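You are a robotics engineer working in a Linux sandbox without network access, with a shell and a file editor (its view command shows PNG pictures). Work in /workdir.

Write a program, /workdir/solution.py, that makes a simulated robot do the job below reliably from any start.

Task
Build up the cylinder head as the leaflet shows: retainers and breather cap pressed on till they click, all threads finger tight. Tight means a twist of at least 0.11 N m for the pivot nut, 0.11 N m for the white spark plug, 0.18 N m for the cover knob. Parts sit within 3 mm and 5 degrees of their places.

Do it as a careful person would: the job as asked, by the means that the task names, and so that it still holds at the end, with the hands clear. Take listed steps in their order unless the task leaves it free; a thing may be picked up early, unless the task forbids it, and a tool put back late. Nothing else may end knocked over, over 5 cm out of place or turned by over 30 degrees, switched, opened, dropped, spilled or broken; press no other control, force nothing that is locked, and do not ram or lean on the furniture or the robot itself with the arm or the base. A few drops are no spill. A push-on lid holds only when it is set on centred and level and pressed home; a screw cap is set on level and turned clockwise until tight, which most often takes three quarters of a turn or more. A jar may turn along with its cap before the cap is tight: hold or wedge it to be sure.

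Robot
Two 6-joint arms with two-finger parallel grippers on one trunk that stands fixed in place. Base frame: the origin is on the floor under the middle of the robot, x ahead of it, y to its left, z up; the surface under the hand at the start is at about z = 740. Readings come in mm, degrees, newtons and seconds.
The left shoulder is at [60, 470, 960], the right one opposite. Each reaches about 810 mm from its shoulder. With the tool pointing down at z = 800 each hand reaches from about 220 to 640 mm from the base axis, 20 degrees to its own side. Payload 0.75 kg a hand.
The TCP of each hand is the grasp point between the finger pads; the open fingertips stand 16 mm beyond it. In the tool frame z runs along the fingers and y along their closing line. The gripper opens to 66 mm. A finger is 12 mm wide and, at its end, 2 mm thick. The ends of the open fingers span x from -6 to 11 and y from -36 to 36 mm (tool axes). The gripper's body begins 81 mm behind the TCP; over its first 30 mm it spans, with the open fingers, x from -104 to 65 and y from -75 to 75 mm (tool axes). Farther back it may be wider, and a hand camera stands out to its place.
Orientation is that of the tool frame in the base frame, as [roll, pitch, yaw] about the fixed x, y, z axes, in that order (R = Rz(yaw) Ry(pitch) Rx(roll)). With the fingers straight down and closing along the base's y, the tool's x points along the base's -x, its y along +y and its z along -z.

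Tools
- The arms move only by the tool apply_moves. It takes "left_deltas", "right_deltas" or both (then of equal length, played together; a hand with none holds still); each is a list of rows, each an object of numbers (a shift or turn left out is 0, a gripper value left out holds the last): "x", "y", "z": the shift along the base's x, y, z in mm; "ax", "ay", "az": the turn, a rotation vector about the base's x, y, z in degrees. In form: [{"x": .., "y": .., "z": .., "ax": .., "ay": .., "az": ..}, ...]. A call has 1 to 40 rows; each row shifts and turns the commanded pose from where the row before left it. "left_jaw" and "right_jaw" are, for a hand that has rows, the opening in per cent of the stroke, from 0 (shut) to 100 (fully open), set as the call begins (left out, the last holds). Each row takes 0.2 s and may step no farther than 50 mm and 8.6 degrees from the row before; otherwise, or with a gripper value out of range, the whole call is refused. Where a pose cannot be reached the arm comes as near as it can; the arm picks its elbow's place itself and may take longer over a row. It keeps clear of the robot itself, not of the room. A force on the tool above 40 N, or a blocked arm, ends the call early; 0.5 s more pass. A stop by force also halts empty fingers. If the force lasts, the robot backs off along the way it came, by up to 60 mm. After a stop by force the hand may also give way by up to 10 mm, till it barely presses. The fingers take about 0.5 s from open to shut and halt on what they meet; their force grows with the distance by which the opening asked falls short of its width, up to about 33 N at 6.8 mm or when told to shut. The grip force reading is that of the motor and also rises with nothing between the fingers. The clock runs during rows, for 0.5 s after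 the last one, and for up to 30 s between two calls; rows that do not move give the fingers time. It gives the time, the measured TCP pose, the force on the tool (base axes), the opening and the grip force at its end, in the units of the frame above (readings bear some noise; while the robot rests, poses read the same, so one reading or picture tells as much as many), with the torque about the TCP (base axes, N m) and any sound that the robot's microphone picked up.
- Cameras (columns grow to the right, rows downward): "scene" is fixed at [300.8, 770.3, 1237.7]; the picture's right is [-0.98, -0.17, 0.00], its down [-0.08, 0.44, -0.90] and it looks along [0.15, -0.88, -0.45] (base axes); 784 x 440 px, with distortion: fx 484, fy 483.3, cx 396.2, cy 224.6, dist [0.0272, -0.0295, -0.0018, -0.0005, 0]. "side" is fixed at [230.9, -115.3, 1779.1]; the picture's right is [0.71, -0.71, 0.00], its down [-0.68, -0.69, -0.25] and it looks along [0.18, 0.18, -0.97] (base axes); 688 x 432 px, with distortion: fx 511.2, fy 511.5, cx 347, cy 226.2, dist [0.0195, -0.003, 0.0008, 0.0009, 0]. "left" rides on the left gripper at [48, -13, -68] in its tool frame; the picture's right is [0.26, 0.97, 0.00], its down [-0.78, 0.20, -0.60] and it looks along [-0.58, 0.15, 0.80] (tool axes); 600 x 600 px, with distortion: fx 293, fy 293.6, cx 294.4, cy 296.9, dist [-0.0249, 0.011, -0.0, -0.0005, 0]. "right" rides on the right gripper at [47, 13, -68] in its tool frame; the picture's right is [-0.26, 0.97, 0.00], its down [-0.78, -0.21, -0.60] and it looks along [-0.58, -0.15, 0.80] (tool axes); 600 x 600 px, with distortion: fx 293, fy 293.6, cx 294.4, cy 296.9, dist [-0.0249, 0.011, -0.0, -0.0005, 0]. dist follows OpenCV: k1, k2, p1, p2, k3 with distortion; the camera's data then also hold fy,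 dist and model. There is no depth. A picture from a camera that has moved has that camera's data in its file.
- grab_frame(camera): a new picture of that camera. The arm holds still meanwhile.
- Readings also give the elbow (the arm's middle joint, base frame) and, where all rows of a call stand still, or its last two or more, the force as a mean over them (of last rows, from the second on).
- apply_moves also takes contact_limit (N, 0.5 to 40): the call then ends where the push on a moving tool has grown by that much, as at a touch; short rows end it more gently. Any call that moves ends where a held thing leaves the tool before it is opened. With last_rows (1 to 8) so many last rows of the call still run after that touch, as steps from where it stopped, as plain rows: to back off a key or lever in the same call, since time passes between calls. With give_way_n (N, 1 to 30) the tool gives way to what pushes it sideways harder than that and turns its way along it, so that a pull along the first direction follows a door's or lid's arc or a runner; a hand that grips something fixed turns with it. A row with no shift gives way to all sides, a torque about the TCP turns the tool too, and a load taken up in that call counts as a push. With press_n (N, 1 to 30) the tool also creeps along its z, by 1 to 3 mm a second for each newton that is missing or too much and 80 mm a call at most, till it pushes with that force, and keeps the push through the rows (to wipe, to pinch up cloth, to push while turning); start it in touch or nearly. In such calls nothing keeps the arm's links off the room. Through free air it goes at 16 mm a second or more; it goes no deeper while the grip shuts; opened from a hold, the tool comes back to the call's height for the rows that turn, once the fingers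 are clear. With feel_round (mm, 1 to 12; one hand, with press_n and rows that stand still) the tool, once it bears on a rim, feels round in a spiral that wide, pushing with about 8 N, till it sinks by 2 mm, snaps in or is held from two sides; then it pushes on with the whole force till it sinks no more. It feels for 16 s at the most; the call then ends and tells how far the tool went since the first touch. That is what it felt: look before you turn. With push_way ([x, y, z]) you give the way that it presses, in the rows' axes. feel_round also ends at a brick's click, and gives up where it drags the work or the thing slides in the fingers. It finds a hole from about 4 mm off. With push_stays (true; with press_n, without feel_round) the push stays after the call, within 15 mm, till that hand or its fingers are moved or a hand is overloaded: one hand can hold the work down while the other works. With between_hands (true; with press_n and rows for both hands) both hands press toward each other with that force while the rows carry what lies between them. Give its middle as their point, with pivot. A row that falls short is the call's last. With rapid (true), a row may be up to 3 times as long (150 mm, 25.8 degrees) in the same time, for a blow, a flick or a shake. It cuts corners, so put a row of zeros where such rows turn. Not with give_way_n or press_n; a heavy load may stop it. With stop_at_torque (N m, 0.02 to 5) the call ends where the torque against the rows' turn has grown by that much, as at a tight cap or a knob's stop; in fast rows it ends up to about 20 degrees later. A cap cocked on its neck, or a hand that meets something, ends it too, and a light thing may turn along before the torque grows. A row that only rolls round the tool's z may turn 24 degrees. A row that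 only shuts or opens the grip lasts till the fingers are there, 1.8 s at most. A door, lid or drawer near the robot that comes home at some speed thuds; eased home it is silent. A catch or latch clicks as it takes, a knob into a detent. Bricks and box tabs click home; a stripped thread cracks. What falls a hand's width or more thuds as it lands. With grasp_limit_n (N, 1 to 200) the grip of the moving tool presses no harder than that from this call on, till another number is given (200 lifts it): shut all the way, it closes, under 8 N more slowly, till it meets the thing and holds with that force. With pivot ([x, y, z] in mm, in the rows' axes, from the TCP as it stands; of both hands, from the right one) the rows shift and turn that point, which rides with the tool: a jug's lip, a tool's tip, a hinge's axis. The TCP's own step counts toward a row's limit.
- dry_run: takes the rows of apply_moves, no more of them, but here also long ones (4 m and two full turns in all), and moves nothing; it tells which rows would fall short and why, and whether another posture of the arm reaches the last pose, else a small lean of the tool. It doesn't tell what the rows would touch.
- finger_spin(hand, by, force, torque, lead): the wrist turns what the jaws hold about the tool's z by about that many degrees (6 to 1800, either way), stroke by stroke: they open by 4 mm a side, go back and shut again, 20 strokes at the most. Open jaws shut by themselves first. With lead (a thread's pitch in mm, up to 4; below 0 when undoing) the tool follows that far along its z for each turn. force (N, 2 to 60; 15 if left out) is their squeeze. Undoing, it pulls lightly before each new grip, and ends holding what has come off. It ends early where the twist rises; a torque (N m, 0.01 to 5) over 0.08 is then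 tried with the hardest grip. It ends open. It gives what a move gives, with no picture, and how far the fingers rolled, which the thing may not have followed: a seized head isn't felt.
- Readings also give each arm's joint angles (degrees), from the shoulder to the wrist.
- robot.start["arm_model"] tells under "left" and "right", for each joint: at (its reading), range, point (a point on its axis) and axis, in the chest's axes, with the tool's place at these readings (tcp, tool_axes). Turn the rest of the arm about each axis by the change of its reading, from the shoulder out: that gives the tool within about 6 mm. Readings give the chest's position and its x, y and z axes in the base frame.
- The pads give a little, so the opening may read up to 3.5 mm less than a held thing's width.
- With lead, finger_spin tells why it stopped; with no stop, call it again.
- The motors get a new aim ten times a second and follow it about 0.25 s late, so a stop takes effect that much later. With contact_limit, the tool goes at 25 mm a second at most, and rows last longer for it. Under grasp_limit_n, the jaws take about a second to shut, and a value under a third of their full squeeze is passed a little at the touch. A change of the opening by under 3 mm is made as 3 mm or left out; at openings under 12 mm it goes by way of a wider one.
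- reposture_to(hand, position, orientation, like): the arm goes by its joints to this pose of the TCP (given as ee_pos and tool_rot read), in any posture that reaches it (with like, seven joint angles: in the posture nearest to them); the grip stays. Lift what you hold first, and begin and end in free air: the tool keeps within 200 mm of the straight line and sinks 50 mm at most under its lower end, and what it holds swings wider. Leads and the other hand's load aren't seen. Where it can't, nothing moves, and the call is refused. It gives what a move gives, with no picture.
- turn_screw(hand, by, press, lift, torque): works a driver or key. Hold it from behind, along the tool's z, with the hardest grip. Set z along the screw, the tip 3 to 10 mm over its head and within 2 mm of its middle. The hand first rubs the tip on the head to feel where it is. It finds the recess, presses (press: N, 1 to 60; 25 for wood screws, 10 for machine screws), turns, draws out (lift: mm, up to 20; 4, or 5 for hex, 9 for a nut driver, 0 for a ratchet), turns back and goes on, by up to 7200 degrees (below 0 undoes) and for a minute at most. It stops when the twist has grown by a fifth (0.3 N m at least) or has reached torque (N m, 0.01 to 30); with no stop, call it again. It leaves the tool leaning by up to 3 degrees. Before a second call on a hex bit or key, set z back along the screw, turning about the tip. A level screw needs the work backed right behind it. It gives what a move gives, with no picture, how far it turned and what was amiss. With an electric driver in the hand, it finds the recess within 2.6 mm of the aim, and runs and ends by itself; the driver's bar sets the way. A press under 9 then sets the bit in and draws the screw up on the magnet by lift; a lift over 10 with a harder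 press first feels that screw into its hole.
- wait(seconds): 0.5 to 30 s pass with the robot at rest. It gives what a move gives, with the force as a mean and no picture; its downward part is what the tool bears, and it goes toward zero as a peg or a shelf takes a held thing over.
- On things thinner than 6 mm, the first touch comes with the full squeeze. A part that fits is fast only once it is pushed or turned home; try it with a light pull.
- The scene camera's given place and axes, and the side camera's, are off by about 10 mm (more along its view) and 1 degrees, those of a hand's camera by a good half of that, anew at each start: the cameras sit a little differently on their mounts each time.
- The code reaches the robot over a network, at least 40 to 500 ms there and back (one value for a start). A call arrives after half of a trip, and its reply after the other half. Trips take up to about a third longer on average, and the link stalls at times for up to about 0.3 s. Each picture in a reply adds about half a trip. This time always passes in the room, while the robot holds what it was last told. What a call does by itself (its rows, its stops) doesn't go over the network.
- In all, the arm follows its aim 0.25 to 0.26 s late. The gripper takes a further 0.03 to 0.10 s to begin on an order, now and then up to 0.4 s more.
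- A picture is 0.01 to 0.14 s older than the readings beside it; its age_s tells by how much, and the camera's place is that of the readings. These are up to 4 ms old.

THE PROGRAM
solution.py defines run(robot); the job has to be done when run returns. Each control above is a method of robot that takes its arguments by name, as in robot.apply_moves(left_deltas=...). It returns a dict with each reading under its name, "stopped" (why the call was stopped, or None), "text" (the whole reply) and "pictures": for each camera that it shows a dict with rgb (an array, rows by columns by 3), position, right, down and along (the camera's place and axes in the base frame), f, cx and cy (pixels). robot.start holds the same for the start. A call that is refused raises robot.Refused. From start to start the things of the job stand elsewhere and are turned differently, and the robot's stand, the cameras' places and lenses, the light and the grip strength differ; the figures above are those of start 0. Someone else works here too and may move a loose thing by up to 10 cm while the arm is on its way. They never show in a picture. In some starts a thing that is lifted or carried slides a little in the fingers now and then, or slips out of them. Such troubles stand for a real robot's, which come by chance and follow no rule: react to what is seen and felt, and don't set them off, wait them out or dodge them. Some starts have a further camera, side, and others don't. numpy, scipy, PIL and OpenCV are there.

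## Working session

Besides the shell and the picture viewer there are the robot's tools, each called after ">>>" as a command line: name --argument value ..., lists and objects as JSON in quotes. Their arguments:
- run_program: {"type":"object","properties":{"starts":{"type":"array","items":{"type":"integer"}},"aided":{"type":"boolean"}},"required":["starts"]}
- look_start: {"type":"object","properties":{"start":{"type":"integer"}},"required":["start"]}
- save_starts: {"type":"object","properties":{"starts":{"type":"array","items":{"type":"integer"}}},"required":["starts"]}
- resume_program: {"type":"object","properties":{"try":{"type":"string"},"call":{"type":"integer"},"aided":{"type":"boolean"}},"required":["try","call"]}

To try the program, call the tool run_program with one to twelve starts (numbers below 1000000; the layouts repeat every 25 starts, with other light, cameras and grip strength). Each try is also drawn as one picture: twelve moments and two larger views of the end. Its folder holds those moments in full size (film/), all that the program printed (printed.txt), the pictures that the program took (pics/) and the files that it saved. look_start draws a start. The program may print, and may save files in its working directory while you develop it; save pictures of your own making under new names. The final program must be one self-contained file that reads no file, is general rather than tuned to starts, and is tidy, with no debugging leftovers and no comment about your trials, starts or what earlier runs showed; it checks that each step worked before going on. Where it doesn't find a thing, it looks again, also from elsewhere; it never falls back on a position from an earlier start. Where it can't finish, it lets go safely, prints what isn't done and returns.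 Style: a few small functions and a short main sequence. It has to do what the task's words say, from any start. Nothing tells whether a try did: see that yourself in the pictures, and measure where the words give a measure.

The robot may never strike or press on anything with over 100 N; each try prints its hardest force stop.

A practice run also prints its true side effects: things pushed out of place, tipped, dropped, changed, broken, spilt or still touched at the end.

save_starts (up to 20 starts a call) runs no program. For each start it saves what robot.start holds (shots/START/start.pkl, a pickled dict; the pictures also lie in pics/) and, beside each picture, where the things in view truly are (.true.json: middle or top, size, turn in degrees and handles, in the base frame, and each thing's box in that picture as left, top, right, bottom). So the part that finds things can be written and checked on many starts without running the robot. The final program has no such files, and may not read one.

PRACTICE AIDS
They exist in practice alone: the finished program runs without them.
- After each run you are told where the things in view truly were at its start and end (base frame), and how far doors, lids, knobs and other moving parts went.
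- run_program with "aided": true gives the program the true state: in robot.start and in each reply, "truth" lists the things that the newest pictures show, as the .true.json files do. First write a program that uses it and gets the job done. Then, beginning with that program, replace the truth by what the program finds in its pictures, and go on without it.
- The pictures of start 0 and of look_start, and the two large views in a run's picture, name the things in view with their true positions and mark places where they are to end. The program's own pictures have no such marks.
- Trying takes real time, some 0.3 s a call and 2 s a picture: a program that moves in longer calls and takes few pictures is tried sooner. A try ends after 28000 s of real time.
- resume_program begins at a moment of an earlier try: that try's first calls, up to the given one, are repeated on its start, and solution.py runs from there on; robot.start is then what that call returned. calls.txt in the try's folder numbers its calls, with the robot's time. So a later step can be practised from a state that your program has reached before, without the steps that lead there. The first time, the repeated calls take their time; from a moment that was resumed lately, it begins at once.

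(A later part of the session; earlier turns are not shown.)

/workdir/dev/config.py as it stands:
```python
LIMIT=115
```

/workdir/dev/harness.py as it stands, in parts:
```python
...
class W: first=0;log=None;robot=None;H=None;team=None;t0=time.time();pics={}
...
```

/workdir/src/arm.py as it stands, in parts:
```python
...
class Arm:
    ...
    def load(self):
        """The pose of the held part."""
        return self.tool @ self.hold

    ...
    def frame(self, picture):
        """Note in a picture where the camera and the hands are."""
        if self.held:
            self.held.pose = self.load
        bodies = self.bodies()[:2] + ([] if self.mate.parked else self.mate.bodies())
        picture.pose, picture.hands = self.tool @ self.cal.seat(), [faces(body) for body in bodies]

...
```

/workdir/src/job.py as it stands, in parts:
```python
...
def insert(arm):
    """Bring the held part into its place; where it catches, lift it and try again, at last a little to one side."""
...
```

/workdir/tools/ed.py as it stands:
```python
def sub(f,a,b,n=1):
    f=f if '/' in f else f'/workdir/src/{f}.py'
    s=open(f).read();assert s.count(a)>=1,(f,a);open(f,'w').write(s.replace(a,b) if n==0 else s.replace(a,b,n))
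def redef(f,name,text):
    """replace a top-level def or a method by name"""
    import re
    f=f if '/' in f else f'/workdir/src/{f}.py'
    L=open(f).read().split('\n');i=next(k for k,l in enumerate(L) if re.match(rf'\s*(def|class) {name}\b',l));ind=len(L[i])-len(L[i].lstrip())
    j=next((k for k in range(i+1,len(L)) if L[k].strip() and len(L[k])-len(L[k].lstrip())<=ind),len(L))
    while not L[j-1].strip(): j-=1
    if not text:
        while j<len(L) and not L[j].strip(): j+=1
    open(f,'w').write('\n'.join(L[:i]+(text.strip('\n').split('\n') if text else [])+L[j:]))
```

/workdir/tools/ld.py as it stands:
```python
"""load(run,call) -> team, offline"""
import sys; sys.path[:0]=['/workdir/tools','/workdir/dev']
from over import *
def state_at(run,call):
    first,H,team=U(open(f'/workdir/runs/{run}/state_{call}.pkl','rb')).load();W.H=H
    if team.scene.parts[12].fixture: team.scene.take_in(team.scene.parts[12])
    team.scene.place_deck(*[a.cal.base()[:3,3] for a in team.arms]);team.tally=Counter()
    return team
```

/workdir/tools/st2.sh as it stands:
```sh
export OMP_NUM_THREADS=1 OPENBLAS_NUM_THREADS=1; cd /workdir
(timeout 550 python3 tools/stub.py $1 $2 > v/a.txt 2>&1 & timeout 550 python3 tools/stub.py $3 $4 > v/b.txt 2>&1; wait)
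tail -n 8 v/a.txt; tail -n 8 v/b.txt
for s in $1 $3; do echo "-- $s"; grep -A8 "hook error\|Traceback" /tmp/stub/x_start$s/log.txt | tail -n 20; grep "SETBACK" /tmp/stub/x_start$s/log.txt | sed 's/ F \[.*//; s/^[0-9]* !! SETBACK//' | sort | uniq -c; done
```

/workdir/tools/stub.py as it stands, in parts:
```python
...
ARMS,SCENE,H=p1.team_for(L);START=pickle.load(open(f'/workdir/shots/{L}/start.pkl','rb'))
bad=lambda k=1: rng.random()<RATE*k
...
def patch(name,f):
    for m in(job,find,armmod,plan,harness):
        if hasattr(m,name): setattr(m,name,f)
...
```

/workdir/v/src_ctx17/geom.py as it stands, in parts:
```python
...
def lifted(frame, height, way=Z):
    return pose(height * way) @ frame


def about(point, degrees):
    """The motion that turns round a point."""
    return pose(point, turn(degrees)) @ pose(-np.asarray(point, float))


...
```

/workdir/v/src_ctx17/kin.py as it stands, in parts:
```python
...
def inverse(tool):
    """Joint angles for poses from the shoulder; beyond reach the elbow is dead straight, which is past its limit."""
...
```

```bash
cd /workdir && ln -sfn /tmp/stub/x_start40 runs/stub40 && ls /tmp/stub/x_start40 | head -20; python3 tools/why.py stub40:86 stub40:208 stub40:212; grep -E ' (gauge|lower|caught) ' /tmp/stub/x_start40/log.txt | sed 's/  */ /g' | cut -c1-150 | awk '$1>=196 && $1<=215'; cat tools/stub.py | cut -c1-260
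```

```text
log.pkl
log.txt
state_208.pkl
state_212.pkl
state_216.pkl
state_220.pkl
state_232.pkl
state_249.pkl
state_304.pkl
state_308.pkl
state_312.pkl
state_316.pkl
state_328.pkl
state_347.pkl
state_459.pkl
state_463.pkl
state_467.pkl
state_471.pkl
state_483.pkl
state_498.pkl
stub40:86 86 valve spring final True n 24 finite strain 23 gap 18
   strain 1 tilt 9 [ 47.  42.  62.   5.  68. -30.] [ 47.  40.  57.   4.  75. -29.] touch -1.5 up [-1.5, -1.4, 3.0] body 24.0 floor 6.3 onward 
   strain 1 tilt 9 [ 46.  43.  60.   7.  70. -46.] [ 46.  41.  55.   6.  78. -45.] touch -24.4 up [-18.4, -9.4, 3.0] body 24.0 floor 6.3 onward 
   strain 1 tilt 9 [ 47.  42.  63.   2.  66. -13.] [ 47.  39.  58.   2.  74. -13.] touch -13.7 up [-7.7, -1.5, 3.0] body 24.0 floor 6.3 onward 
stub40:208 208 valve spring final True n 24 finite strain 23 gap 18
   strain 2 tilt 9 [51. 50. 50. -9. 81. 97.] [51. 48. 43. -9. 89. 96.] touch -5.8 up [-1.5, -1.5, 3.0] body 24.0 floor -5.7 onward 
   strain 2 tilt 9 [51. 48. 54. -9. 77. 83.] [51. 46. 48. -9. 85. 82.] touch -5.7 up [-0.7, 3.0, 4.5] body 24.0 floor -5.7 onward 
   strain 2 tilt 9 [ 51.  52.  46.  -8.  85. 112.] [ 51.  51.  38.  -8.  94. 110.] touch -25.7 up [-19.7, -10.7, 0.0] body 24.0 floor -5.7 onward 
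stub40:212 212 valve spring final True n 24 finite strain 23 gap 18
   strain 1 tilt 9 [51. 46. 58. -9. 73. 68.] [51. 44. 52. -8. 81. 67.] touch -5.7 up [-0.7, 3.3, 7.5] body 24.0 floor -5.7 onward 
   strain 1 tilt 9 [ 47.  42.  64.   2.  65. -13.] [ 47.  40.  60.   2.  72. -13.] touch -25.7 up [-19.7, -10.7, -1.5] body 24.0 floor -5.7 onward 
   strain 1 tilt 9 [51. 48. 54. -9. 77. 83.] [51. 46. 48. -9. 85. 82.] touch -5.7 up [-0.7, 3.0, 4.5] body 24.0 floor -5.7 onward 
196 gauge 0.85/1 [ -5.6 18.7 137.9] tilt 1.4 yaw -0 dhold [-0. -0. 0.] [0. 0. 0.] gap 18 |unseen
198 gauge 0.85/1 [ -7.2 19.9 138.9] tilt 0.9 yaw 1 dhold [0. 0. 0.] [0. 0. 0.] gap 18 |unseen
200 gauge 0.85/1 [ -5.2 18. 141. ] tilt 1.4 yaw -0 dhold [0. 0. 0.] [0. 0. 0.] gap 18 |unseen
202 gauge 0.85/1 [ -4.8 19. 131.6] tilt 1.3 yaw 0 dhold [ 0. 0. -0.] [0. 0. 0.] gap 18 |unseen
202 lower 27.5 0 35.36
204 gauge 0.85/1 [ -8.5 16.5 127.1] tilt 0.9 yaw 0 dhold [-0. -0. 0.] [0. 0. 0.] gap 18 |unseen
204 lower 34.36 2.5 30.94
204 caught [ -8. 16.6 135.1] roll 52.4 F [0, 0, 0] T [0, 0, 0] gap 18 [ -8.5 16.5 127.1]
206 gauge 0.60/1 SLID [-10.5 15.1 144.9] tilt 0.9 yaw 0 dhold [0. 0. 0.] [0. 0. 0.] gap 18 |unseen
211 gauge 0.85/1 [-11. 14.5 145.8] tilt 1.0 yaw 0 dhold [ 0. -0. 0.] [0. 0. 0.] gap 18 |unseen
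215 gauge 0.85/1 [-11.4 13.9 146.3] tilt 1.0 yaw -0 dhold [-0. 0. 0.] [0. 0. 0.] gap 18 |unseen
"""stub.py S [fail rate]: run the dev harness on a kinematic stand-in with faked sight, to catch slips in the code"""
import sys,os; sys.path[:0]=['/workdir/tools','/workdir/dev']
import p1,harness,job,find,arm as armmod,kin,plan
from harness import *
S=int(sys.argv[1]);RATE=float(sys.argv[2]) if len(sys.argv)>2 else 0;L=S%25;rng=np.random.default_rng(S)
os.makedirs(f'/tmp/stub/x_start{S}',exist_ok=True);os.chdir(f'/tmp/stub/x_start{S}')
ARMS,SCENE,H=p1.team_for(L);START=pickle.load(open(f'/workdir/shots/{L}/start.pkl','rb'))
bad=lambda k=1: rng.random()<RATE*k
class Fake:
    class Refused(Exception): pass
    def __init__(s):
        s.start=START;s.t=0;s.sh={a.side:a.shoulder for a in ARMS};s.gap={a.side:66. for a in ARMS};s.cmd={};s.q={};s.width=0
        for h in s.sh:
            r,p,y=START[h+'_tool_rot'];s.cmd[h]=pose(START[h+'_ee_pos']-s.sh[h],turn(y*Z)@turn(p*Y)@turn(r*X));s.q[h]=inverse(s.cmd[h])
    def reply(s,stop=None,heard=None):
        r=dict(stopped=stop,heard=heard,time_s=s.t,text='')
        for h,q in s.q.items():
            T=forward(q);r[h+'_ee_pos']=T[:3,3]+s.sh[h];r[h+'_tool_rot']=Rotation.from_matrix(T[:3,:3]).as_euler('xyz',degrees=True)
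            r[h+'_joint angles']=list(np.insert(q*((-1,1,1,-1,1,-1) if h=='left' else 1),2,0));r[h+'_finger_gap']=s.gap[h];r[h+'_gripper_force']=0;r[h+'_force']=r[h+'_wrist_torque']=[0,0,0]
        return r
    def settle(s,h):
        q=inverse(s.cmd[h]);q=q-sag(q);d=q-s.q[h];s.q[h]=np.clip(s.q[h]+np.sign(d)*np.maximum(np.abs(d)-SLACK,0),*LIMITS.T)
    def reposture_to(s,hand,position,orientation,like):
        s.cmd[hand]=pose(position-s.sh[hand],Rotation.from_euler('xyz',orientation,degrees=True).as_matrix());s.settle(hand);s.t+=1.5;return s.reply()
    def wait(s,seconds): return s.reply()
    def apply_moves(s,**k):
        h='left' if 'left_deltas' in k else 'right';rows=k[h+'_deltas'];assert 1<=len(rows)<=40;m=3 if k.get('rapid') else 1;stop=heard=None
        for r in rows:
            v=np.array([r.get(c,0) for c in('x','y','z','ax','ay','az')])
            if norm(v[:3])>50*m or norm(v[3:])>8.6*m: print('REFUSED',v);raise s.Refused('row too long')
        fr=sys._getframe();names=[]
        while fr: names.append(fr.f_code.co_name);loc=fr;s.__dict__.setdefault('F',{})[fr.f_code.co_name]=fr.f_locals;fr=fr.f_back
        if h+'_jaw' in k:
            g=k[h+'_jaw']*.66;a=next(a for a in W.team.arms if a.side==h) if W.team else None
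            s.gap[h]=g if g>0 else (0 if bad() else s.F['take']['grasp'].width-1) if 'take' in names else s.gap[h] if a and a.held else 8 if 'draw_board' in names else 13 if 'tighten' in names and not bad(.1) else 0
        if 'stop_at_torque' in k and 'tighten' in names and (s.F['tighten']['part'].pose-s.F['tighten']['part'].goal)[2,3]<.1: rows=rows[:5];stop='the torque grew by the amount asked'
        if 'press' in names and s.F['press'].get('force',0)>=17 and 'rise' not in names and 'relax' not in names and not bad(3): heard='snap'
        stuck='bites' in names and 'before' in s.F['bites'] and not bad(4)
        if bad(.1): rows=rows[:len(rows)//2];stop='the force on the tool passed its limit'
        for r in rows:
            v=np.array([r.get(c,0) for c in('x','y','z','ax','ay','az')]);s.cmd[h]=pose(s.cmd[h][:3,3]+v[:3],turn(v[3:])@s.cmd[h][:3,:3]);stuck or s.settle(h)
        s.t+=.2*len(rows)+.7;return s.reply(stop,heard)
    def grab_frame(s,camera):
        d=dict(START['pictures'][camera])
        if camera in s.q:
            T=pose(s.sh[camera])@forward(s.q[camera])@next(a.mount for a in ARMS if a.side==camera);d.update(position=T[:3,3],right=T[:3,0],down=T[:3,1],along=T[:3,2])
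        s.t+=.5;return dict(pictures={camera:d},stopped=None)
def patch(name,f):
    for m in(job,find,armmod,plan,harness):
        if hasattr(m,name): setattr(m,name,f)
patch('find_board',lambda p:pose(H))
patch('refit',lambda kind,frame,*a,**k:(frame@pose(rotation=turn(4*Z*(kind is ROCKER and bad(2)))),.2 if bad(.3) else .85))
patch('track',lambda kind,frame,*a,**k:(lifted(frame,6),.6,True) if bad(.4) else (frame,.85,False))
Calibration.learn=lambda *a,**k:.9
def place_leaflet(s,p):
    if not s.leaflet_found: s.stand,s.leaflet_found=SCENE.stand,True
def locate(s,parts,*a,**k):
    for p in parts:
        n=s.parts.index(p);f=SCENE.parts[n].pose
        if p.kind is ROD and f is SCENE.parts[n].holder: f=resting(ROD,np.array([[-130.,100]]),LYING[None])[0][0]
        p.lose()
        if not bad() and f is not None: p.pose=settled(p.kind,f) if f is not SCENE.parts[n].pose else f
Scene.place_leaflet,Scene.locate,Scene.shows=place_leaflet,locate,lambda *a:not bad()
def hk(tag,*a):
    if tag=='aside': SCENE.parts[W.team.scene.parts.index(a[0])].pose=settled(a[0].kind,a[0].pose)
    harness.hook(tag,*a)
HOOK[0]=hk
W.H=H;harness.run(Fake());print(open('log.txt').read().splitlines()[-1])
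```

```bash
cd /workdir && python3 - <<'E'
import sys; sys.path[:0]=['/workdir/tools']
from ld import *
np.set_printoptions(precision=2)
for c in(60,73,86,208,212,232):
    t=state_at('stub40',c);a=t.active
    print(c,a.side,'bias',a.bias,'aim-q',a.aim-a.q,'cmd-q',(lambda q:q-sag(q))(inverse(a.command))-a.q)
L=[e for e in pickle.load(open('/workdir/runs/stub40/log.pkl','rb')) if e['name']!='note']
for n in range(60,73): print(n+1,L[n]['name'],L[n]['reply'].get('stopped'),np.round(L[n]['reply'].get('right_ee_pos',0),1))
E
grep -E '^(6[0-9]|7[0-9]|8[0-6]) ' /tmp/stub/x_start40/log.txt | grep -v '^60    ' | cut -c1-120
```

```text
60 left bias [-0.   -0.01 -0.    0.   -0.    0.  ] aim-q [ 0.23  0.64 -0.51 -0.03 -0.03  0.18] cmd-q [ 0.23  0.64 -0.5  -0.03 -0.03  0.18]
73 right bias [0. 0. 0. 0. 0. 0.] aim-q [0. 0. 0. 0. 0. 0.] cmd-q [ 0.    0.02  0.01 -0.    0.   -0.  ]
86 right bias [-0.13 -0.05  0.13 -0.   -0.   -0.24] aim-q [ 0.09 -0.03 -1.21  0.    0.05  0.07] cmd-q [-0.03 -0.13 -0.88  0.    0.05 -0.01]
208 right bias [0. 0. 0. 0. 0. 0.] aim-q [0. 0. 0. 0. 0. 0.] cmd-q [ 0.    0.01  0.   -0.    0.    0.  ]
212 right bias [0. 0. 0. 0. 0. 0.] aim-q [ 0.15 -0.31  0.16 -0.03  0.05  0.02] cmd-q [ 0.15 -0.31  0.16 -0.03  0.05  0.02]
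232 right bias [ 0.01 -0.01 -0.01  0.02 -0.   -0.07] aim-q [ 0.03 -0.6  -0.42  0.05  0.05 -0.07] cmd-q [ 0.03 -0.6  -0.42  0.05  0.05 -0.12]
61 apply_moves None [ 313.4 -425.1 1008.4]
62 apply_moves None [302.5  24.2 825.5]
63 grab_frame None 0
64 apply_moves None [302.5  24.2 793.5]
65 grab_frame None 0
66 apply_moves None [303.2  26.6 777.6]
67 grab_frame None 0
68 apply_moves None [302.7  25.6 776.3]
69 grab_frame None 0
70 apply_moves None [302.2  24.6 774.6]
71 grab_frame None 0
72 apply_moves None [302.2  24.6 774.6]
73 reposture_to None [302.2  24.6 774.6]
60 survey
60 == spring#0 placed=False t=95 real=37 cpu=33
60  plan spring right cost 9 lean 9 w 19 gap 31.0 final True tilt 9
63  confirm [-136.6   95.1    0.1] tilt 0.0 yaw -22 0.00 |unseen
65   near 0.85 miss [-0.1  1.6 -2. ] |unseen
67   near 0.85 miss [-0.8 -0.9 -4.1] |unseen
69   near 0.85 miss [-0.2  0.1 -2.9] |unseen
71   near 0.85 miss [ 0.2  1.1 -1.2] |unseen
72 !! SETBACK spring the fingers did not close on the valve spring F [0, 0, 0] T [0, 0, 0] gap 0   
73 == spring#0 placed=False t=113 real=39 cpu=35
73  plan spring right cost 6 lean 9 w 19 gap 31.0 final True tilt 9
75  confirm [-136.6   95.1    0.1] tilt 0.0 yaw -22 0.00 |unseen
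77   near 0.85 miss [-0.1  1.7 -1.9] |unseen
79   near 0.85 miss [-0.8 -0.9 -4.1] |unseen
81   near 0.85 miss [-0.2  0.2 -2.8] |unseen
83   near 0.85 miss [ 0.3  1.1 -1.1] |unseen
86   gauge 0.85/1  [-137.5   91.9   41.4] tilt 0.2 yaw 98 dhold [-0. -0.  0.] [0. 0. 0.] gap 18 |unseen
86 == spring#0 placed=False t=126 real=40 cpu=36
```

```bash
cd /workdir && python3 - <<'E'
import sys; sys.path.insert(0,'/workdir/tools')
from ed import *
sub('/workdir/tools/stub.py',"next(a.mount for a in ARMS if a.side==camera)","next(a.mount for a in (W.team.arms if W.team else ARMS) if a.side==camera)")
sub('/workdir/tools/stub.py',"patch('track',lambda kind,frame,*a,**k:(lifted(frame,6),.6,True) if bad(.4) else (frame,.85,False))","GN=[0]\ndef ftrack(kind,frame,*a,**k):\n    if kind is GASKET and sys._getframe(1).f_code.co_name=='inspect' and GN[0]<4: GN[0]+=1;return frame@about(-44*X,-5*Y),.8,False\n    return (lifted(frame,3),.6,True) if bad(.4) else (frame,.85,False)\npatch('track',ftrack)")
E
sh tools/st2.sh 25 0.05 40 0.1 2>&1 | tail -40 | cut -c1-220; grep -hE 'shove|hook|room|drawn' /tmp/stub/x_start25/log.txt /tmp/stub/x_start40/log.txt /tmp/stub/x_start29/log.txt | cut -c1-150
```

```text
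not done []
1065 END t=1915 real=198 not done: []
not done []
1140 END t=1947 real=262 not done: []
-- 25
      1  arm the rocker arm does not lie as was thought
      1  cap the force on the tool passed its limit
      1  cover the fingers did not close on the rocker cover
      1  gasket the gasket does not sit right
      1  plug the force on the tool passed its limit
-- 40
      1  arm the fingers did not close on the rocker arm
      2  gasket the fingers did not close on the gasket
      1  gasket the gasket does not sit right
      1  knob the force on the tool passed its limit
      1  nut the fingers have slid off
      2  nut the force on the tool passed its limit
      1  nut the pivot nut does not lie as was thought
      1  nut the pivot nut is not under the hand
24   room [4, 4, 4, 200, 14, 4, 3, 3, 16, 3, 3, 3, 4] left [-33.4  22.    0. ]
38   drawn [-33.4  22.    0. ] 0.0
772   hook [-13.6  42.3 118.4] roll -61.1 F [0, 0, 0] T [0, 0, 0] gap 8   [ 14.   -0.  104.6]
794   shove [68.2  0.  99.5] roll 66.6 F [0, 0, 0] T [0, 0, 0] gap 0   [1. 0. 0.] 6.79
812   shove [-32.3 -26.1 100.1] roll -43.4 F [0, 0, 0] T [0, 0, 0] gap 0   [-1.  0.  0.] 6.79
830   shove [-32.3  26.2  99.5] roll 48.2 F [0, 0, 0] T [0, 0, 0] gap 0   [-1.  0.  0.] 6.79
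24   room [4, 4, 4, 8, 4, 4, 5, 3, 2, 200, 39] right [-15.1 -23.6   0. ]
37   drawn [-15.1 -23.6   0. ] 0.0
740   hook [-28.2  -0.4 119.5] roll -49.4 F [0, 0, 0] T [0, 0, 0] gap 8   [ 13.9   0.1 104. ]
760   shove [71.  -0.  99.6] roll 11.9 F [0, 0, 0] T [0, 0, 0] gap 0   [1. 0. 0.] 3.91
776   shove [-35.1 -26.   99.5] roll 106.7 F [0, 0, 0] T [0, 0, 0] gap 0   [-1.  0.  0.] 4.02
795   shove [-35.   26.   99.3] roll -9.2 F [0, 0, 0] T [0, 0, 0] gap 0   [-1.  0.  0.] 4.02
832   room [194] right [13.7 20.9 -0. ]
845   drawn [13.6 21.   0. ] 0.0
879   room [200] right [-15.1 -23.6   0. ]
892   drawn [-15.1 -23.6   0. ] 0.0
1038   room [192] right [20.5 14.3 -0. ]
1050   drawn [20.5 14.2  0. ] 0.0
1084   room [193] None [0. 0. 0.]
24   room [4, 5, 11, 200, 20, 20, 3, 22, 4, 3, 6, 16] right [-131.8  -60.5    0. ]
41   drawn [-131.7  -60.6    0. ] 0.0
188   room [] right [97.1 51.8 -0. ]
205   drawn [97.1 51.8  0. ] 0.0
757   hook [-28.6   0.5 117.4] roll -55.0 F [0, 0, 0] T [0, 0, 0] gap 8   [ 14.    0.3 104.3]
```

```bash
cd /workdir && echo "LIMIT=105" > dev/config.py && cp -r src v/src_029 && cat solution.py && df -h /workdir | tail -1
```

```text
import sys; sys.path.insert(0,'/workdir/dev')
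import os; os.environ["OMP_NUM_THREADS"]=os.environ["OPENBLAS_NUM_THREADS"]="1"
from harness import run
/dev/vda        252G   12G   70G  15% /
```

>>> run_program --starts '[152,154,155,159,160,161,163,165,168,171]' --aided true

```text
start 152: the program ran to its end; ended at 1686 s after 1014 calls; force stops 0; side effects: none; picture: runs/029_start152/film.png
truly, at the start (base frame, mm): valve spring middle [291.0, -74.0, 761.0], turned -88.0 degrees; push rod middle [535.0, -50.0, 797.0], turned -90.0 degrees; rocker arm middle [308.0, -217.0, 757.0], turned 149.0 degrees; valve spring middle [330.0, 0.0, 761.0], turned -90.0 degrees; push rod middle [535.0, 0.0, 797.0], turned -90.0 degrees; rocker arm middle [485.0, 1.0, 757.0], turned 177.0 degrees; cork gasket middle [380.0, -365.0, 760.0], turned -90.0 degrees; rocker cover middle [473.0, -508.0, 783.0], turned -73.0 degrees; spring retainer middle [437.0, -49.0, 754.0], turned 28.0 degrees; pivot nut middle [328.0, 151.0, 757.0], turned 143.0 degrees; spring retainer middle [439.0, -90.0, 754.0], turned -21.0 degrees; pivot nut middle [362.0, 159.0, 757.0], turned -85.0 degrees; white spark plug middle [597.0, -358.0, 750.0], turned -14.0 degrees; cover knob middle [590.0, -274.0, 755.0], turned -8.0 degrees; breather cap middle [580.0, -147.0, 759.0], turned -73.0 degrees; cylinder head middle [455.0, -200.0, 824.0], turned -90.0 degrees
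truly, at the end (base frame, mm): valve spring middle [419.0, -239.0, 857.0], turned -111.0 degrees; push rod middle [466.0, -201.0, 835.0], turned -110.0 degrees; rocker arm middle [444.0, -200.0, 885.0], turned -91.0 degrees; valve spring middle [420.0, -200.0, 857.0], turned -117.0 degrees; push rod middle [465.0, -240.0, 835.0], turned -110.0 degrees; rocker arm middle [443.0, -240.0, 885.0], turned -89.0 degrees; cork gasket middle [442.0, -220.0, 850.0], turned 89.0 degrees; rocker cover middle [441.0, -220.0, 885.0], turned -91.0 degrees; pivot nut middle [441.0, -240.0, 895.0], turned 102.0 degrees; spring retainer middle [419.0, -239.0, 872.0], turned -89.0 degrees; pivot nut middle [442.0, -200.0, 895.0], turned -92.0 degrees; white spark plug middle [370.0, -218.0, 870.0], turned 13.0 degrees; cover knob middle [442.0, -220.0, 898.0], turned 175.0 degrees; breather cap middle [469.0, -220.0, 920.0], turned -32.0 degrees; cylinder head middle [424.0, -220.0, 824.0], turned -91.0 degrees; engine job board middle [395.0, -218.0, 760.0], turned -91.0 degrees
not done []

start 154: the program ran to its end; ended at 2326 s after 1398 calls; force stops 3, the hardest at 55 N; side effects: none; picture: runs/029_start154/film.png
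truly, at the start (base frame, mm): valve spring middle [359.0, -83.0, 761.0], turned -116.0 degrees; push rod middle [585.0, 0.0, 797.0], turned -90.0 degrees; rocker arm middle [549.0, 68.0, 757.0], turned 162.0 degrees; valve spring middle [415.0, 68.0, 761.0], turned -159.0 degrees; push rod middle [585.0, 50.0, 797.0], turned -90.0 degrees; rocker arm middle [475.0, -33.0, 757.0], turned 89.0 degrees; cork gasket middle [430.0, -315.0, 760.0], turned -90.0 degrees; rocker cover middle [482.0, -499.0, 783.0], turned 75.0 degrees; spring retainer middle [380.0, -147.0, 754.0], turned 97.0 degrees; pivot nut middle [384.0, 175.0, 757.0], turned -26.0 degrees; spring retainer middle [615.0, 12.0, 754.0], turned 79.0 degrees; pivot nut middle [451.0, 100.0, 757.0], turned -114.0 degrees; white spark plug middle [618.0, -317.0, 761.0], turned -173.0 degrees; cover knob middle [612.0, -217.0, 762.0], turned -36.0 degrees; breather cap middle [507.0, -287.0, 760.0], turned -57.0 degrees; cylinder head middle [505.0, -150.0, 824.0], turned -90.0 degrees
truly, at the end (base frame, mm): valve spring middle [454.0, -185.0, 857.0], turned -132.0 degrees; push rod middle [503.0, -149.0, 835.0], turned 57.0 degrees; rocker arm middle [478.0, -187.0, 885.0], turned -93.0 degrees; valve spring middle [457.0, -145.0, 857.0], turned 118.0 degrees; push rod middle [500.0, -188.0, 835.0], turned -111.0 degrees; rocker arm middle [481.0, -147.0, 885.0], turned -93.0 degrees; cork gasket middle [477.0, -166.0, 850.0], turned 86.0 degrees; rocker cover middle [477.0, -166.0, 885.0], turned -94.0 degrees; pivot nut middle [476.0, -187.0, 895.0], turned -82.0 degrees; spring retainer middle [454.0, -185.0, 872.0], turned 86.0 degrees; pivot nut middle [479.0, -147.0, 895.0], turned -159.0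 degrees; white spark plug middle [406.0, -162.0, 870.0], turned -3.0 degrees; cover knob middle [477.0, -167.0, 898.0], turned 139.0 degrees; breather cap middle [505.0, -168.0, 920.0], turned 168.0 degrees; cylinder head middle [460.0, -165.0, 824.0], turned -94.0 degrees; engine job board middle [431.0, -161.0, 760.0], turned -94.0 degrees
not done ['cap']

start 155: the program ran to its end; ended at 1691 s after 1044 calls; force stops 0; side effects: none; picture: runs/029_start155/film.png
truly, at the start (base frame, mm): valve spring middle [294.0, -51.0, 761.0], turned -25.0 degrees; push rod middle [535.0, 0.0, 797.0], turned -90.0 degrees; rocker arm middle [408.0, -35.0, 757.0], turned -64.0 degrees; valve spring middle [407.0, 13.0, 761.0], turned 41.0 degrees; push rod middle [535.0, 50.0, 797.0], turned -90.0 degrees; rocker arm middle [503.0, 31.0, 757.0], turned -169.0 degrees; cork gasket middle [380.0, -315.0, 760.0], turned -90.0 degrees; rocker cover middle [486.0, -468.0, 783.0], turned -97.0 degrees; spring retainer middle [294.0, -180.0, 754.0], turned -38.0 degrees; pivot nut middle [418.0, 123.0, 757.0], turned -176.0 degrees; spring retainer middle [370.0, 69.0, 754.0], turned 6.0 degrees; pivot nut middle [403.0, 156.0, 757.0], turned 140.0 degrees; white spark plug middle [608.0, -311.0, 750.0], turned -25.0 degrees; cover knob middle [570.0, -155.0, 753.0], turned 123.0 degrees; breather cap middle [499.0, -318.0, 759.0], turned 45.0 degrees; cylinder head middle [455.0, -150.0, 824.0], turned -90.0 degrees
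truly, at the end (base frame, mm): valve spring middle [449.0, -173.0, 857.0], turned -47.0 degrees; push rod middle [494.0, -133.0, 835.0], turned -116.0 degrees; rocker arm middle [473.0, -174.0, 885.0], turned -88.0 degrees; valve spring middle [448.0, -133.0, 857.0], turned 14.0 degrees; push rod middle [494.0, -174.0, 835.0], turned -32.0 degrees; rocker arm middle [472.0, -134.0, 885.0], turned -90.0 degrees; cork gasket middle [470.0, -154.0, 850.0], turned 90.0 degrees; rocker cover middle [470.0, -153.0, 885.0], turned -90.0 degrees; spring retainer middle [448.0, -134.0, 872.0], turned -54.0 degrees; pivot nut middle [470.0, -134.0, 895.0], turned 159.0 degrees; spring retainer middle [448.0, -174.0, 872.0], turned -7.0 degrees; pivot nut middle [470.0, -174.0, 895.0], turned 67.0 degrees; white spark plug middle [398.0, -153.0, 870.0], turned -89.0 degrees; cover knob middle [470.0, -154.0, 898.0], turned -143.0 degrees; breather cap middle [498.0, -153.0, 920.0], turned 172.0 degrees; cylinder head middle [452.0, -154.0, 824.0], turned -90.0 degrees
not done []

start 159: the program ran to its end; ended at 2002 s after 1192 calls; force stops 0; side effects: none; picture: runs/029_start159/film.png
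truly, at the start (base frame, mm): valve spring middle [308.0, 81.0, 761.0], turned -2.0 degrees; push rod middle [535.0, 100.0, 797.0], turned -90.0 degrees; rocker arm middle [460.0, 89.0, 757.0], turned 11.0 degrees; valve spring middle [564.0, 75.0, 761.0], turned -135.0 degrees; push rod middle [535.0, 150.0, 797.0], turned -90.0 degrees; rocker arm middle [392.0, 100.0, 757.0], turned 159.0 degrees; cork gasket middle [380.0, -215.0, 760.0], turned -90.0 degrees; rocker cover middle [421.0, -353.0, 783.0], turned 167.0 degrees; spring retainer middle [375.0, 160.0, 754.0], turned 114.0 degrees; pivot nut middle [321.0, 290.0, 757.0], turned 126.0 degrees; spring retainer middle [345.0, -39.0, 754.0], turned 12.0 degrees; pivot nut middle [536.0, 211.0, 757.0], turned -52.0 degrees; white spark plug middle [508.0, -267.0, 761.0], turned 176.0 degrees; cover knob middle [603.0, -208.0, 749.0], turned 18.0 degrees; breather cap middle [562.0, -150.0, 759.0], turned 58.0 degrees; cylinder head middle [455.0, -50.0, 824.0], turned -90.0 degrees
truly, at the end (base frame, mm): valve spring middle [454.0, -27.0, 857.0], turned -46.0 degrees; push rod middle [500.0, -28.0, 835.0], turned -64.0 degrees; rocker arm middle [478.0, -28.0, 885.0], turned -96.0 degrees; valve spring middle [454.0, -67.0, 857.0], turned -141.0 degrees; push rod middle [500.0, -67.0, 835.0], turned -48.0 degrees; rocker arm middle [478.0, -68.0, 885.0], turned -88.0 degrees; cork gasket middle [476.0, -48.0, 850.0], turned 90.0 degrees; rocker cover middle [476.0, -48.0, 885.0], turned -90.0 degrees; spring retainer middle [454.0, -67.0, 872.0], turned -169.0 degrees; pivot nut middle [476.0, -67.0, 895.0], turned 171.0 degrees; spring retainer middle [454.0, -27.0, 872.0], turned 32.0 degrees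; pivot nut middle [476.0, -27.0, 895.0], turned -36.0 degrees; white spark plug middle [404.0, -47.0, 870.0], turned 134.0 degrees; cover knob middle [476.0, -47.0, 898.0], turned 121.0 degrees; breather cap middle [504.0, -48.0, 920.0], turned 158.0 degrees
not done []

start 160: the program ran to its end; ended at 2214 s after 1195 calls; force stops 0; side effects: none; picture: runs/029_start160/film.png
truly, at the start (base frame, mm): valve spring middle [348.0, 126.0, 761.0], turned -17.0 degrees; push rod middle [535.0, 100.0, 797.0], turned -90.0 degrees; rocker arm middle [322.0, -48.0, 757.0], turned -141.0 degrees; valve spring middle [574.0, 94.0, 761.0], turned 75.0 degrees; push rod middle [535.0, 150.0, 797.0], turned -90.0 degrees; rocker arm middle [447.0, 169.0, 757.0], turned -149.0 degrees; cork gasket middle [380.0, -215.0, 760.0], turned -90.0 degrees; rocker cover middle [431.0, -381.0, 783.0], turned 127.0 degrees; spring retainer middle [455.0, 82.0, 754.0], turned 50.0 degrees; pivot nut middle [303.0, 291.0, 757.0], turned -61.0 degrees; spring retainer middle [308.0, -139.0, 754.0], turned 18.0 degrees; pivot nut middle [345.0, 240.0, 757.0], turned 163.0 degrees; white spark plug middle [696.0, -319.0, 750.0], turned 59.0 degrees; cover knob middle [635.0, -28.0, 749.0], turned -165.0 degrees; breather cap middle [457.0, -184.0, 759.0], turned -96.0 degrees; cylinder head middle [455.0, -50.0, 824.0], turned -90.0 degrees
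truly, at the end (base frame, mm): valve spring middle [438.0, -22.0, 857.0], turned -50.0 degrees; push rod middle [484.0, -24.0, 835.0], turned -58.0 degrees; rocker arm middle [462.0, -23.0, 885.0], turned -94.0 degrees; valve spring middle [437.0, -62.0, 857.0], turned 36.0 degrees; push rod middle [483.0, -64.0, 835.0], turned -58.0 degrees; rocker arm middle [461.0, -63.0, 885.0], turned -92.0 degrees; cork gasket middle [459.0, -43.0, 850.0], turned -92.0 degrees; rocker cover middle [460.0, -43.0, 885.0], turned -92.0 degrees; spring retainer middle [437.0, -62.0, 872.0], turned 9.0 degrees; pivot nut middle [460.0, -23.0, 895.0], turned -41.0 degrees; white spark plug middle [388.0, -40.0, 870.0], turned -148.0 degrees; cover knob middle [460.0, -43.0, 898.0], turned -64.0 degrees; breather cap middle [488.0, -44.0, 920.0], turned -57.0 degrees
not done []

start 161: the program ran to its end; ended at 2368 s after 1258 calls; force stops 0; side effects: none; picture: runs/029_start161/film.png
truly, at the start (base frame, mm): valve spring middle [299.0, -95.0, 761.0], turned -171.0 degrees; push rod middle [485.0, -50.0, 797.0], turned -90.0 degrees; rocker arm middle [372.0, -14.0, 757.0], turned 74.0 degrees; valve spring middle [473.0, -83.0, 761.0], turned 131.0 degrees; push rod middle [485.0, 0.0, 797.0], turned -90.0 degrees; rocker arm middle [443.0, 9.0, 757.0], turned 38.0 degrees; cork gasket middle [330.0, -365.0, 760.0], turned -90.0 degrees; rocker cover middle [474.0, -520.0, 783.0], turned 115.0 degrees; spring retainer middle [340.0, -79.0, 754.0], turned 22.0 degrees; pivot nut middle [387.0, 147.0, 757.0], turned 45.0 degrees; spring retainer middle [287.0, -249.0, 754.0], turned -178.0 degrees; pivot nut middle [362.0, 66.0, 757.0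], turned 84.0 degrees; white spark plug middle [550.0, -207.0, 750.0], turned 48.0 degrees; cover knob middle [550.0, -351.0, 749.0], turned 15.0 degrees; breather cap middle [426.0, -408.0, 759.0], turned -53.0 degrees; cylinder head middle [405.0, -200.0, 824.0], turned -90.0 degrees
truly, at the end (base frame, mm): valve spring middle [404.0, -178.0, 857.0], turned 165.0 degrees; push rod middle [450.0, -178.0, 835.0], turned -154.0 degrees; rocker arm middle [428.0, -218.0, 885.0], turned -89.0 degrees; valve spring middle [404.0, -218.0, 857.0], turned 91.0 degrees; push rod middle [449.0, -219.0, 835.0], turned -101.0 degrees; rocker arm middle [427.0, -179.0, 885.0], turned -91.0 degrees; cork gasket middle [425.0, -198.0, 850.0], turned -90.0 degrees; rocker cover middle [426.0, -199.0, 885.0], turned -90.0 degrees; spring retainer middle [403.0, -218.0, 872.0], turned 49.0 degrees; pivot nut middle [425.0, -179.0, 895.0], turned -67.0 degrees; spring retainer middle [403.0, -178.0, 872.0], turned 142.0 degrees; pivot nut middle [425.0, -219.0, 895.0], turned 42.0 degrees; white spark plug middle [353.0, -198.0, 870.0], turned -61.0 degrees; cover knob middle [425.0, -199.0, 898.0], turned 84.0 degrees; breather cap middle [454.0, -199.0, 920.0], turned -169.0 degrees; cylinder head middle [407.0, -198.0, 824.0], turned -90.0 degrees
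not done []

start 163: the program ran to its end; ended at 2605 s after 1771 calls; force stops 0; side effects: rocker breather is still touched; picture: runs/029_start163/film.png
truly, at the start (base frame, mm): valve spring middle [301.0, 190.0, 761.0], turned -31.0 degrees; push rod middle [535.0, 200.0, 797.0], turned -90.0 degrees; rocker arm middle [319.0, 79.0, 757.0], turned -129.0 degrees; valve spring middle [481.0, 214.0, 761.0], turned -46.0 degrees; push rod middle [535.0, 250.0, 797.0], turned -90.0 degrees; rocker arm middle [459.0, 250.0, 757.0], turned -90.0 degrees; cork gasket middle [380.0, -115.0, 760.0], turned -90.0 degrees; rocker cover middle [393.0, -263.0, 783.0], turned 140.0 degrees; spring retainer middle [572.0, 192.0, 754.0], turned -140.0 degrees; pivot nut middle [353.0, 367.0, 757.0], turned -179.0 degrees; spring retainer middle [412.0, 206.0, 754.0], turned -126.0 degrees; pivot nut middle [419.0, 442.0, 747.0], turned -144.0 degrees; white spark plug middle [607.0, -124.0, 750.0], turned -27.0 degrees; cover knob middle [620.0, 83.0, 749.0], turned -6.0 degrees; breather cap middle [480.0, -165.0, 759.0], turned 167.0 degrees; cylinder head middle [455.0, 50.0, 824.0], turned -90.0 degrees
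truly, at the end (base frame, mm): valve spring middle [449.0, 72.0, 857.0], turned 14.0 degrees; push rod middle [496.0, 71.0, 835.0], turned -123.0 degrees; rocker arm middle [473.0, 71.0, 885.0], turned -90.0 degrees; valve spring middle [449.0, 32.0, 857.0], turned -101.0 degrees; push rod middle [495.0, 32.0, 835.0], turned 135.0 degrees; rocker arm middle [473.0, 32.0, 885.0], turned -89.0 degrees; cork gasket middle [471.0, 52.0, 850.0], turned -90.0 degrees; rocker cover middle [471.0, 52.0, 885.0], turned -90.0 degrees; spring retainer middle [449.0, 72.0, 872.0], turned -137.0 degrees; pivot nut middle [471.0, 72.0, 895.0], turned 66.0 degrees; spring retainer middle [449.0, 32.0, 872.0], turned -156.0 degrees; pivot nut middle [471.0, 32.0, 895.0], turned -31.0 degrees; white spark plug middle [399.0, 52.0, 870.0], turned -45.0 degrees; cover knob middle [471.0, 52.0, 898.0], turned -69.0 degrees; breather cap middle [499.0, 51.0, 936.0], turned -146.0 degrees; cylinder head middle [453.0, 52.0, 824.0], turned -90.0 degrees
late

start 165: the program ran to its end; ended at 2184 s after 1298 calls; force stops 0; side effects: none; picture: runs/029_start165/film.png
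truly, at the start (base frame, mm): valve spring middle [318.0, 44.0, 761.0], turned 153.0 degrees; push rod middle [535.0, 100.0, 797.0], turned -90.0 degrees; rocker arm middle [412.0, 144.0, 757.0], turned 0.0 degrees; valve spring middle [307.0, -30.0, 761.0], turned 28.0 degrees; push rod middle [535.0, 150.0, 797.0], turned -90.0 degrees; rocker arm middle [585.0, 148.0, 756.0], turned 107.0 degrees; cork gasket middle [380.0, -215.0, 760.0], turned -90.0 degrees; rocker cover middle [529.0, -374.0, 783.0], turned -64.0 degrees; spring retainer middle [354.0, 162.0, 754.0], turned 37.0 degrees; pivot nut middle [336.0, 220.0, 757.0], turned 111.0 degrees; spring retainer middle [423.0, 59.0, 754.0], turned -59.0 degrees; pivot nut middle [530.0, 266.0, 757.0], turned 135.0 degrees; white spark plug middle [453.0, -171.0, 761.0], turned -4.0 degrees; cover knob middle [586.0, -43.0, 755.0], turned 18.0 degrees; breather cap middle [602.0, 21.0, 749.0], turned 55.0 degrees; cylinder head middle [455.0, -50.0, 824.0], turned -90.0 degrees
truly, at the end (base frame, mm): valve spring middle [420.0, -13.0, 857.0], turned 158.0 degrees; push rod middle [466.0, -10.0, 835.0], turned -105.0 degrees; rocker arm middle [445.0, -11.0, 885.0], turned -88.0 degrees; valve spring middle [423.0, -53.0, 857.0], turned 53.0 degrees; push rod middle [469.0, -49.0, 835.0], turned -139.0 degrees; rocker arm middle [447.0, -51.0, 885.0], turned -88.0 degrees; cork gasket middle [444.0, -31.0, 850.0], turned -87.0 degrees; rocker cover middle [444.0, -31.0, 885.0], turned -87.0 degrees; spring retainer middle [423.0, -52.0, 872.0], turned -162.0 degrees; pivot nut middle [445.0, -51.0, 895.0], turned 156.0 degrees; spring retainer middle [421.0, -13.0, 872.0], turned 27.0 degrees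; pivot nut middle [443.0, -11.0, 895.0], turned 115.0 degrees; white spark plug middle [372.0, -36.0, 870.0], turned 123.0 degrees; cover knob middle [444.0, -31.0, 898.0], turned 85.0 degrees; breather cap middle [472.0, -29.0, 920.0], turned 18.0 degrees
not done []

start 168: the program ran to its end; ended at 2613 s after 1587 calls; force stops 2, the hardest at 40 N; side effects: none; picture: runs/029_start168/film.png
truly, at the start (base frame, mm): valve spring middle [356.0, 159.0, 761.0], turned -161.0 degrees; push rod middle [535.0, 150.0, 797.0], turned -90.0 degrees; rocker arm middle [382.0, 211.0, 757.0], turned 135.0 degrees; valve spring middle [410.0, 110.0, 761.0], turned -21.0 degrees; push rod middle [535.0, 200.0, 797.0], turned -90.0 degrees; rocker arm middle [599.0, 192.0, 749.0], turned -84.0 degrees; cork gasket middle [380.0, -165.0, 760.0], turned -90.0 degrees; rocker cover middle [405.0, -346.0, 783.0], turned 174.0 degrees; spring retainer middle [289.0, 15.0, 754.0], turned 50.0 degrees; pivot nut middle [429.0, 352.0, 757.0], turned -164.0 degrees; spring retainer middle [584.0, 108.0, 750.0], turned -71.0 degrees; pivot nut middle [495.0, 246.0, 757.0], turned 148.0 degrees; white spark plug middle [497.0, -218.0, 761.0], turned 156.0 degrees; cover knob middle [564.0, 24.0, 760.0], turned -30.0 degrees; breather cap middle [572.0, -183.0, 759.0], turned 150.0 degrees; cylinder head middle [455.0, 0.0, 824.0], turned -90.0 degrees
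truly, at the end (base frame, mm): valve spring middle [448.0, 23.0, 857.0], turned -69.0 degrees; push rod middle [495.0, 22.0, 835.0], turned -83.0 degrees; rocker arm middle [472.0, 22.0, 885.0], turned -91.0 degrees; valve spring middle [448.0, -17.0, 857.0], turned 78.0 degrees; rocker arm middle [472.0, -17.0, 885.0], turned -91.0 degrees; cork gasket middle [470.0, 2.0, 850.0], turned -90.0 degrees; rocker cover middle [470.0, 2.0, 885.0], turned -90.0 degrees; spring retainer middle [448.0, 22.0, 872.0], turned -156.0 degrees; pivot nut middle [470.0, 22.0, 895.0], turned 49.0 degrees; spring retainer middle [448.0, -18.0, 872.0], turned -54.0 degrees; pivot nut middle [470.0, -18.0, 895.0], turned 57.0 degrees; white spark plug middle [398.0, 3.0, 870.0], turned -151.0 degrees; cover knob middle [470.0, 2.0, 898.0], turned 111.0 degrees; breather cap middle [498.0, 2.0, 921.0], turned -145.0 degrees; cylinder head middle [452.0, 2.0, 824.0], turned -91.0 degrees; engine job board middle [422.0, 1.0, 760.0], turned -90.0 degrees
late

start 171: the program ran to its end; ended at 1887 s after 1151 calls; force stops 1, the hardest at 41 N; side effects: none; picture: runs/029_start171/film.png
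truly, at the start (base frame, mm): valve spring middle [298.0, 88.0, 761.0], turned 150.0 degrees; push rod middle [485.0, 50.0, 797.0], turned -90.0 degrees; rocker arm middle [276.0, -112.0, 757.0], turned -157.0 degrees; valve spring middle [512.0, 111.0, 761.0], turned -86.0 degrees; push rod middle [485.0, 100.0, 797.0], turned -90.0 degrees; rocker arm middle [385.0, 50.0, 757.0], turned -162.0 degrees; cork gasket middle [330.0, -265.0, 760.0], turned -90.0 degrees; rocker cover middle [381.0, -458.0, 783.0], turned -29.0 degrees; spring retainer middle [439.0, 24.0, 754.0], turned 114.0 degrees; pivot nut middle [505.0, 159.0, 757.0], turned -110.0 degrees; spring retainer middle [520.0, 35.0, 754.0], turned -1.0 degrees; pivot nut middle [362.0, 138.0, 757.0], turned 59.0 degrees; white spark plug middle [426.0, -317.0, 762.0], turned 160.0 degrees; cover knob middle [489.0, -342.0, 759.0], turned -13.0 degrees; breather cap middle [511.0, -212.0, 759.0], turned 155.0 degrees; cylinder head middle [405.0, -100.0, 824.0], turned -90.0 degrees
truly, at the end (base frame, mm): valve spring middle [397.0, -85.0, 857.0], turned 107.0 degrees; push rod middle [443.0, -85.0, 835.0], turned -69.0 degrees; rocker arm middle [421.0, -85.0, 885.0], turned -89.0 degrees; valve spring middle [398.0, -124.0, 857.0], turned 160.0 degrees; push rod middle [443.0, -125.0, 835.0], turned -34.0 degrees; rocker arm middle [422.0, -125.0, 885.0], turned -90.0 degrees; cork gasket middle [419.0, -105.0, 850.0], turned 90.0 degrees; rocker cover middle [420.0, -105.0, 885.0], turned -90.0 degrees; spring retainer middle [397.0, -125.0, 872.0], turned 86.0 degrees; pivot nut middle [419.0, -85.0, 895.0], turned -69.0 degrees; spring retainer middle [397.0, -85.0, 872.0], turned -67.0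 degrees; pivot nut middle [419.0, -125.0, 895.0], turned -19.0 degrees; white spark plug middle [347.0, -105.0, 870.0], turned 47.0 degrees; cover knob middle [419.0, -105.0, 898.0], turned -159.0 degrees; breather cap middle [448.0, -105.0, 920.0], turned -48.0 degrees; cylinder head middle [401.0, -105.0, 824.0], turned -90.0 degrees
not done ['retainer']
```

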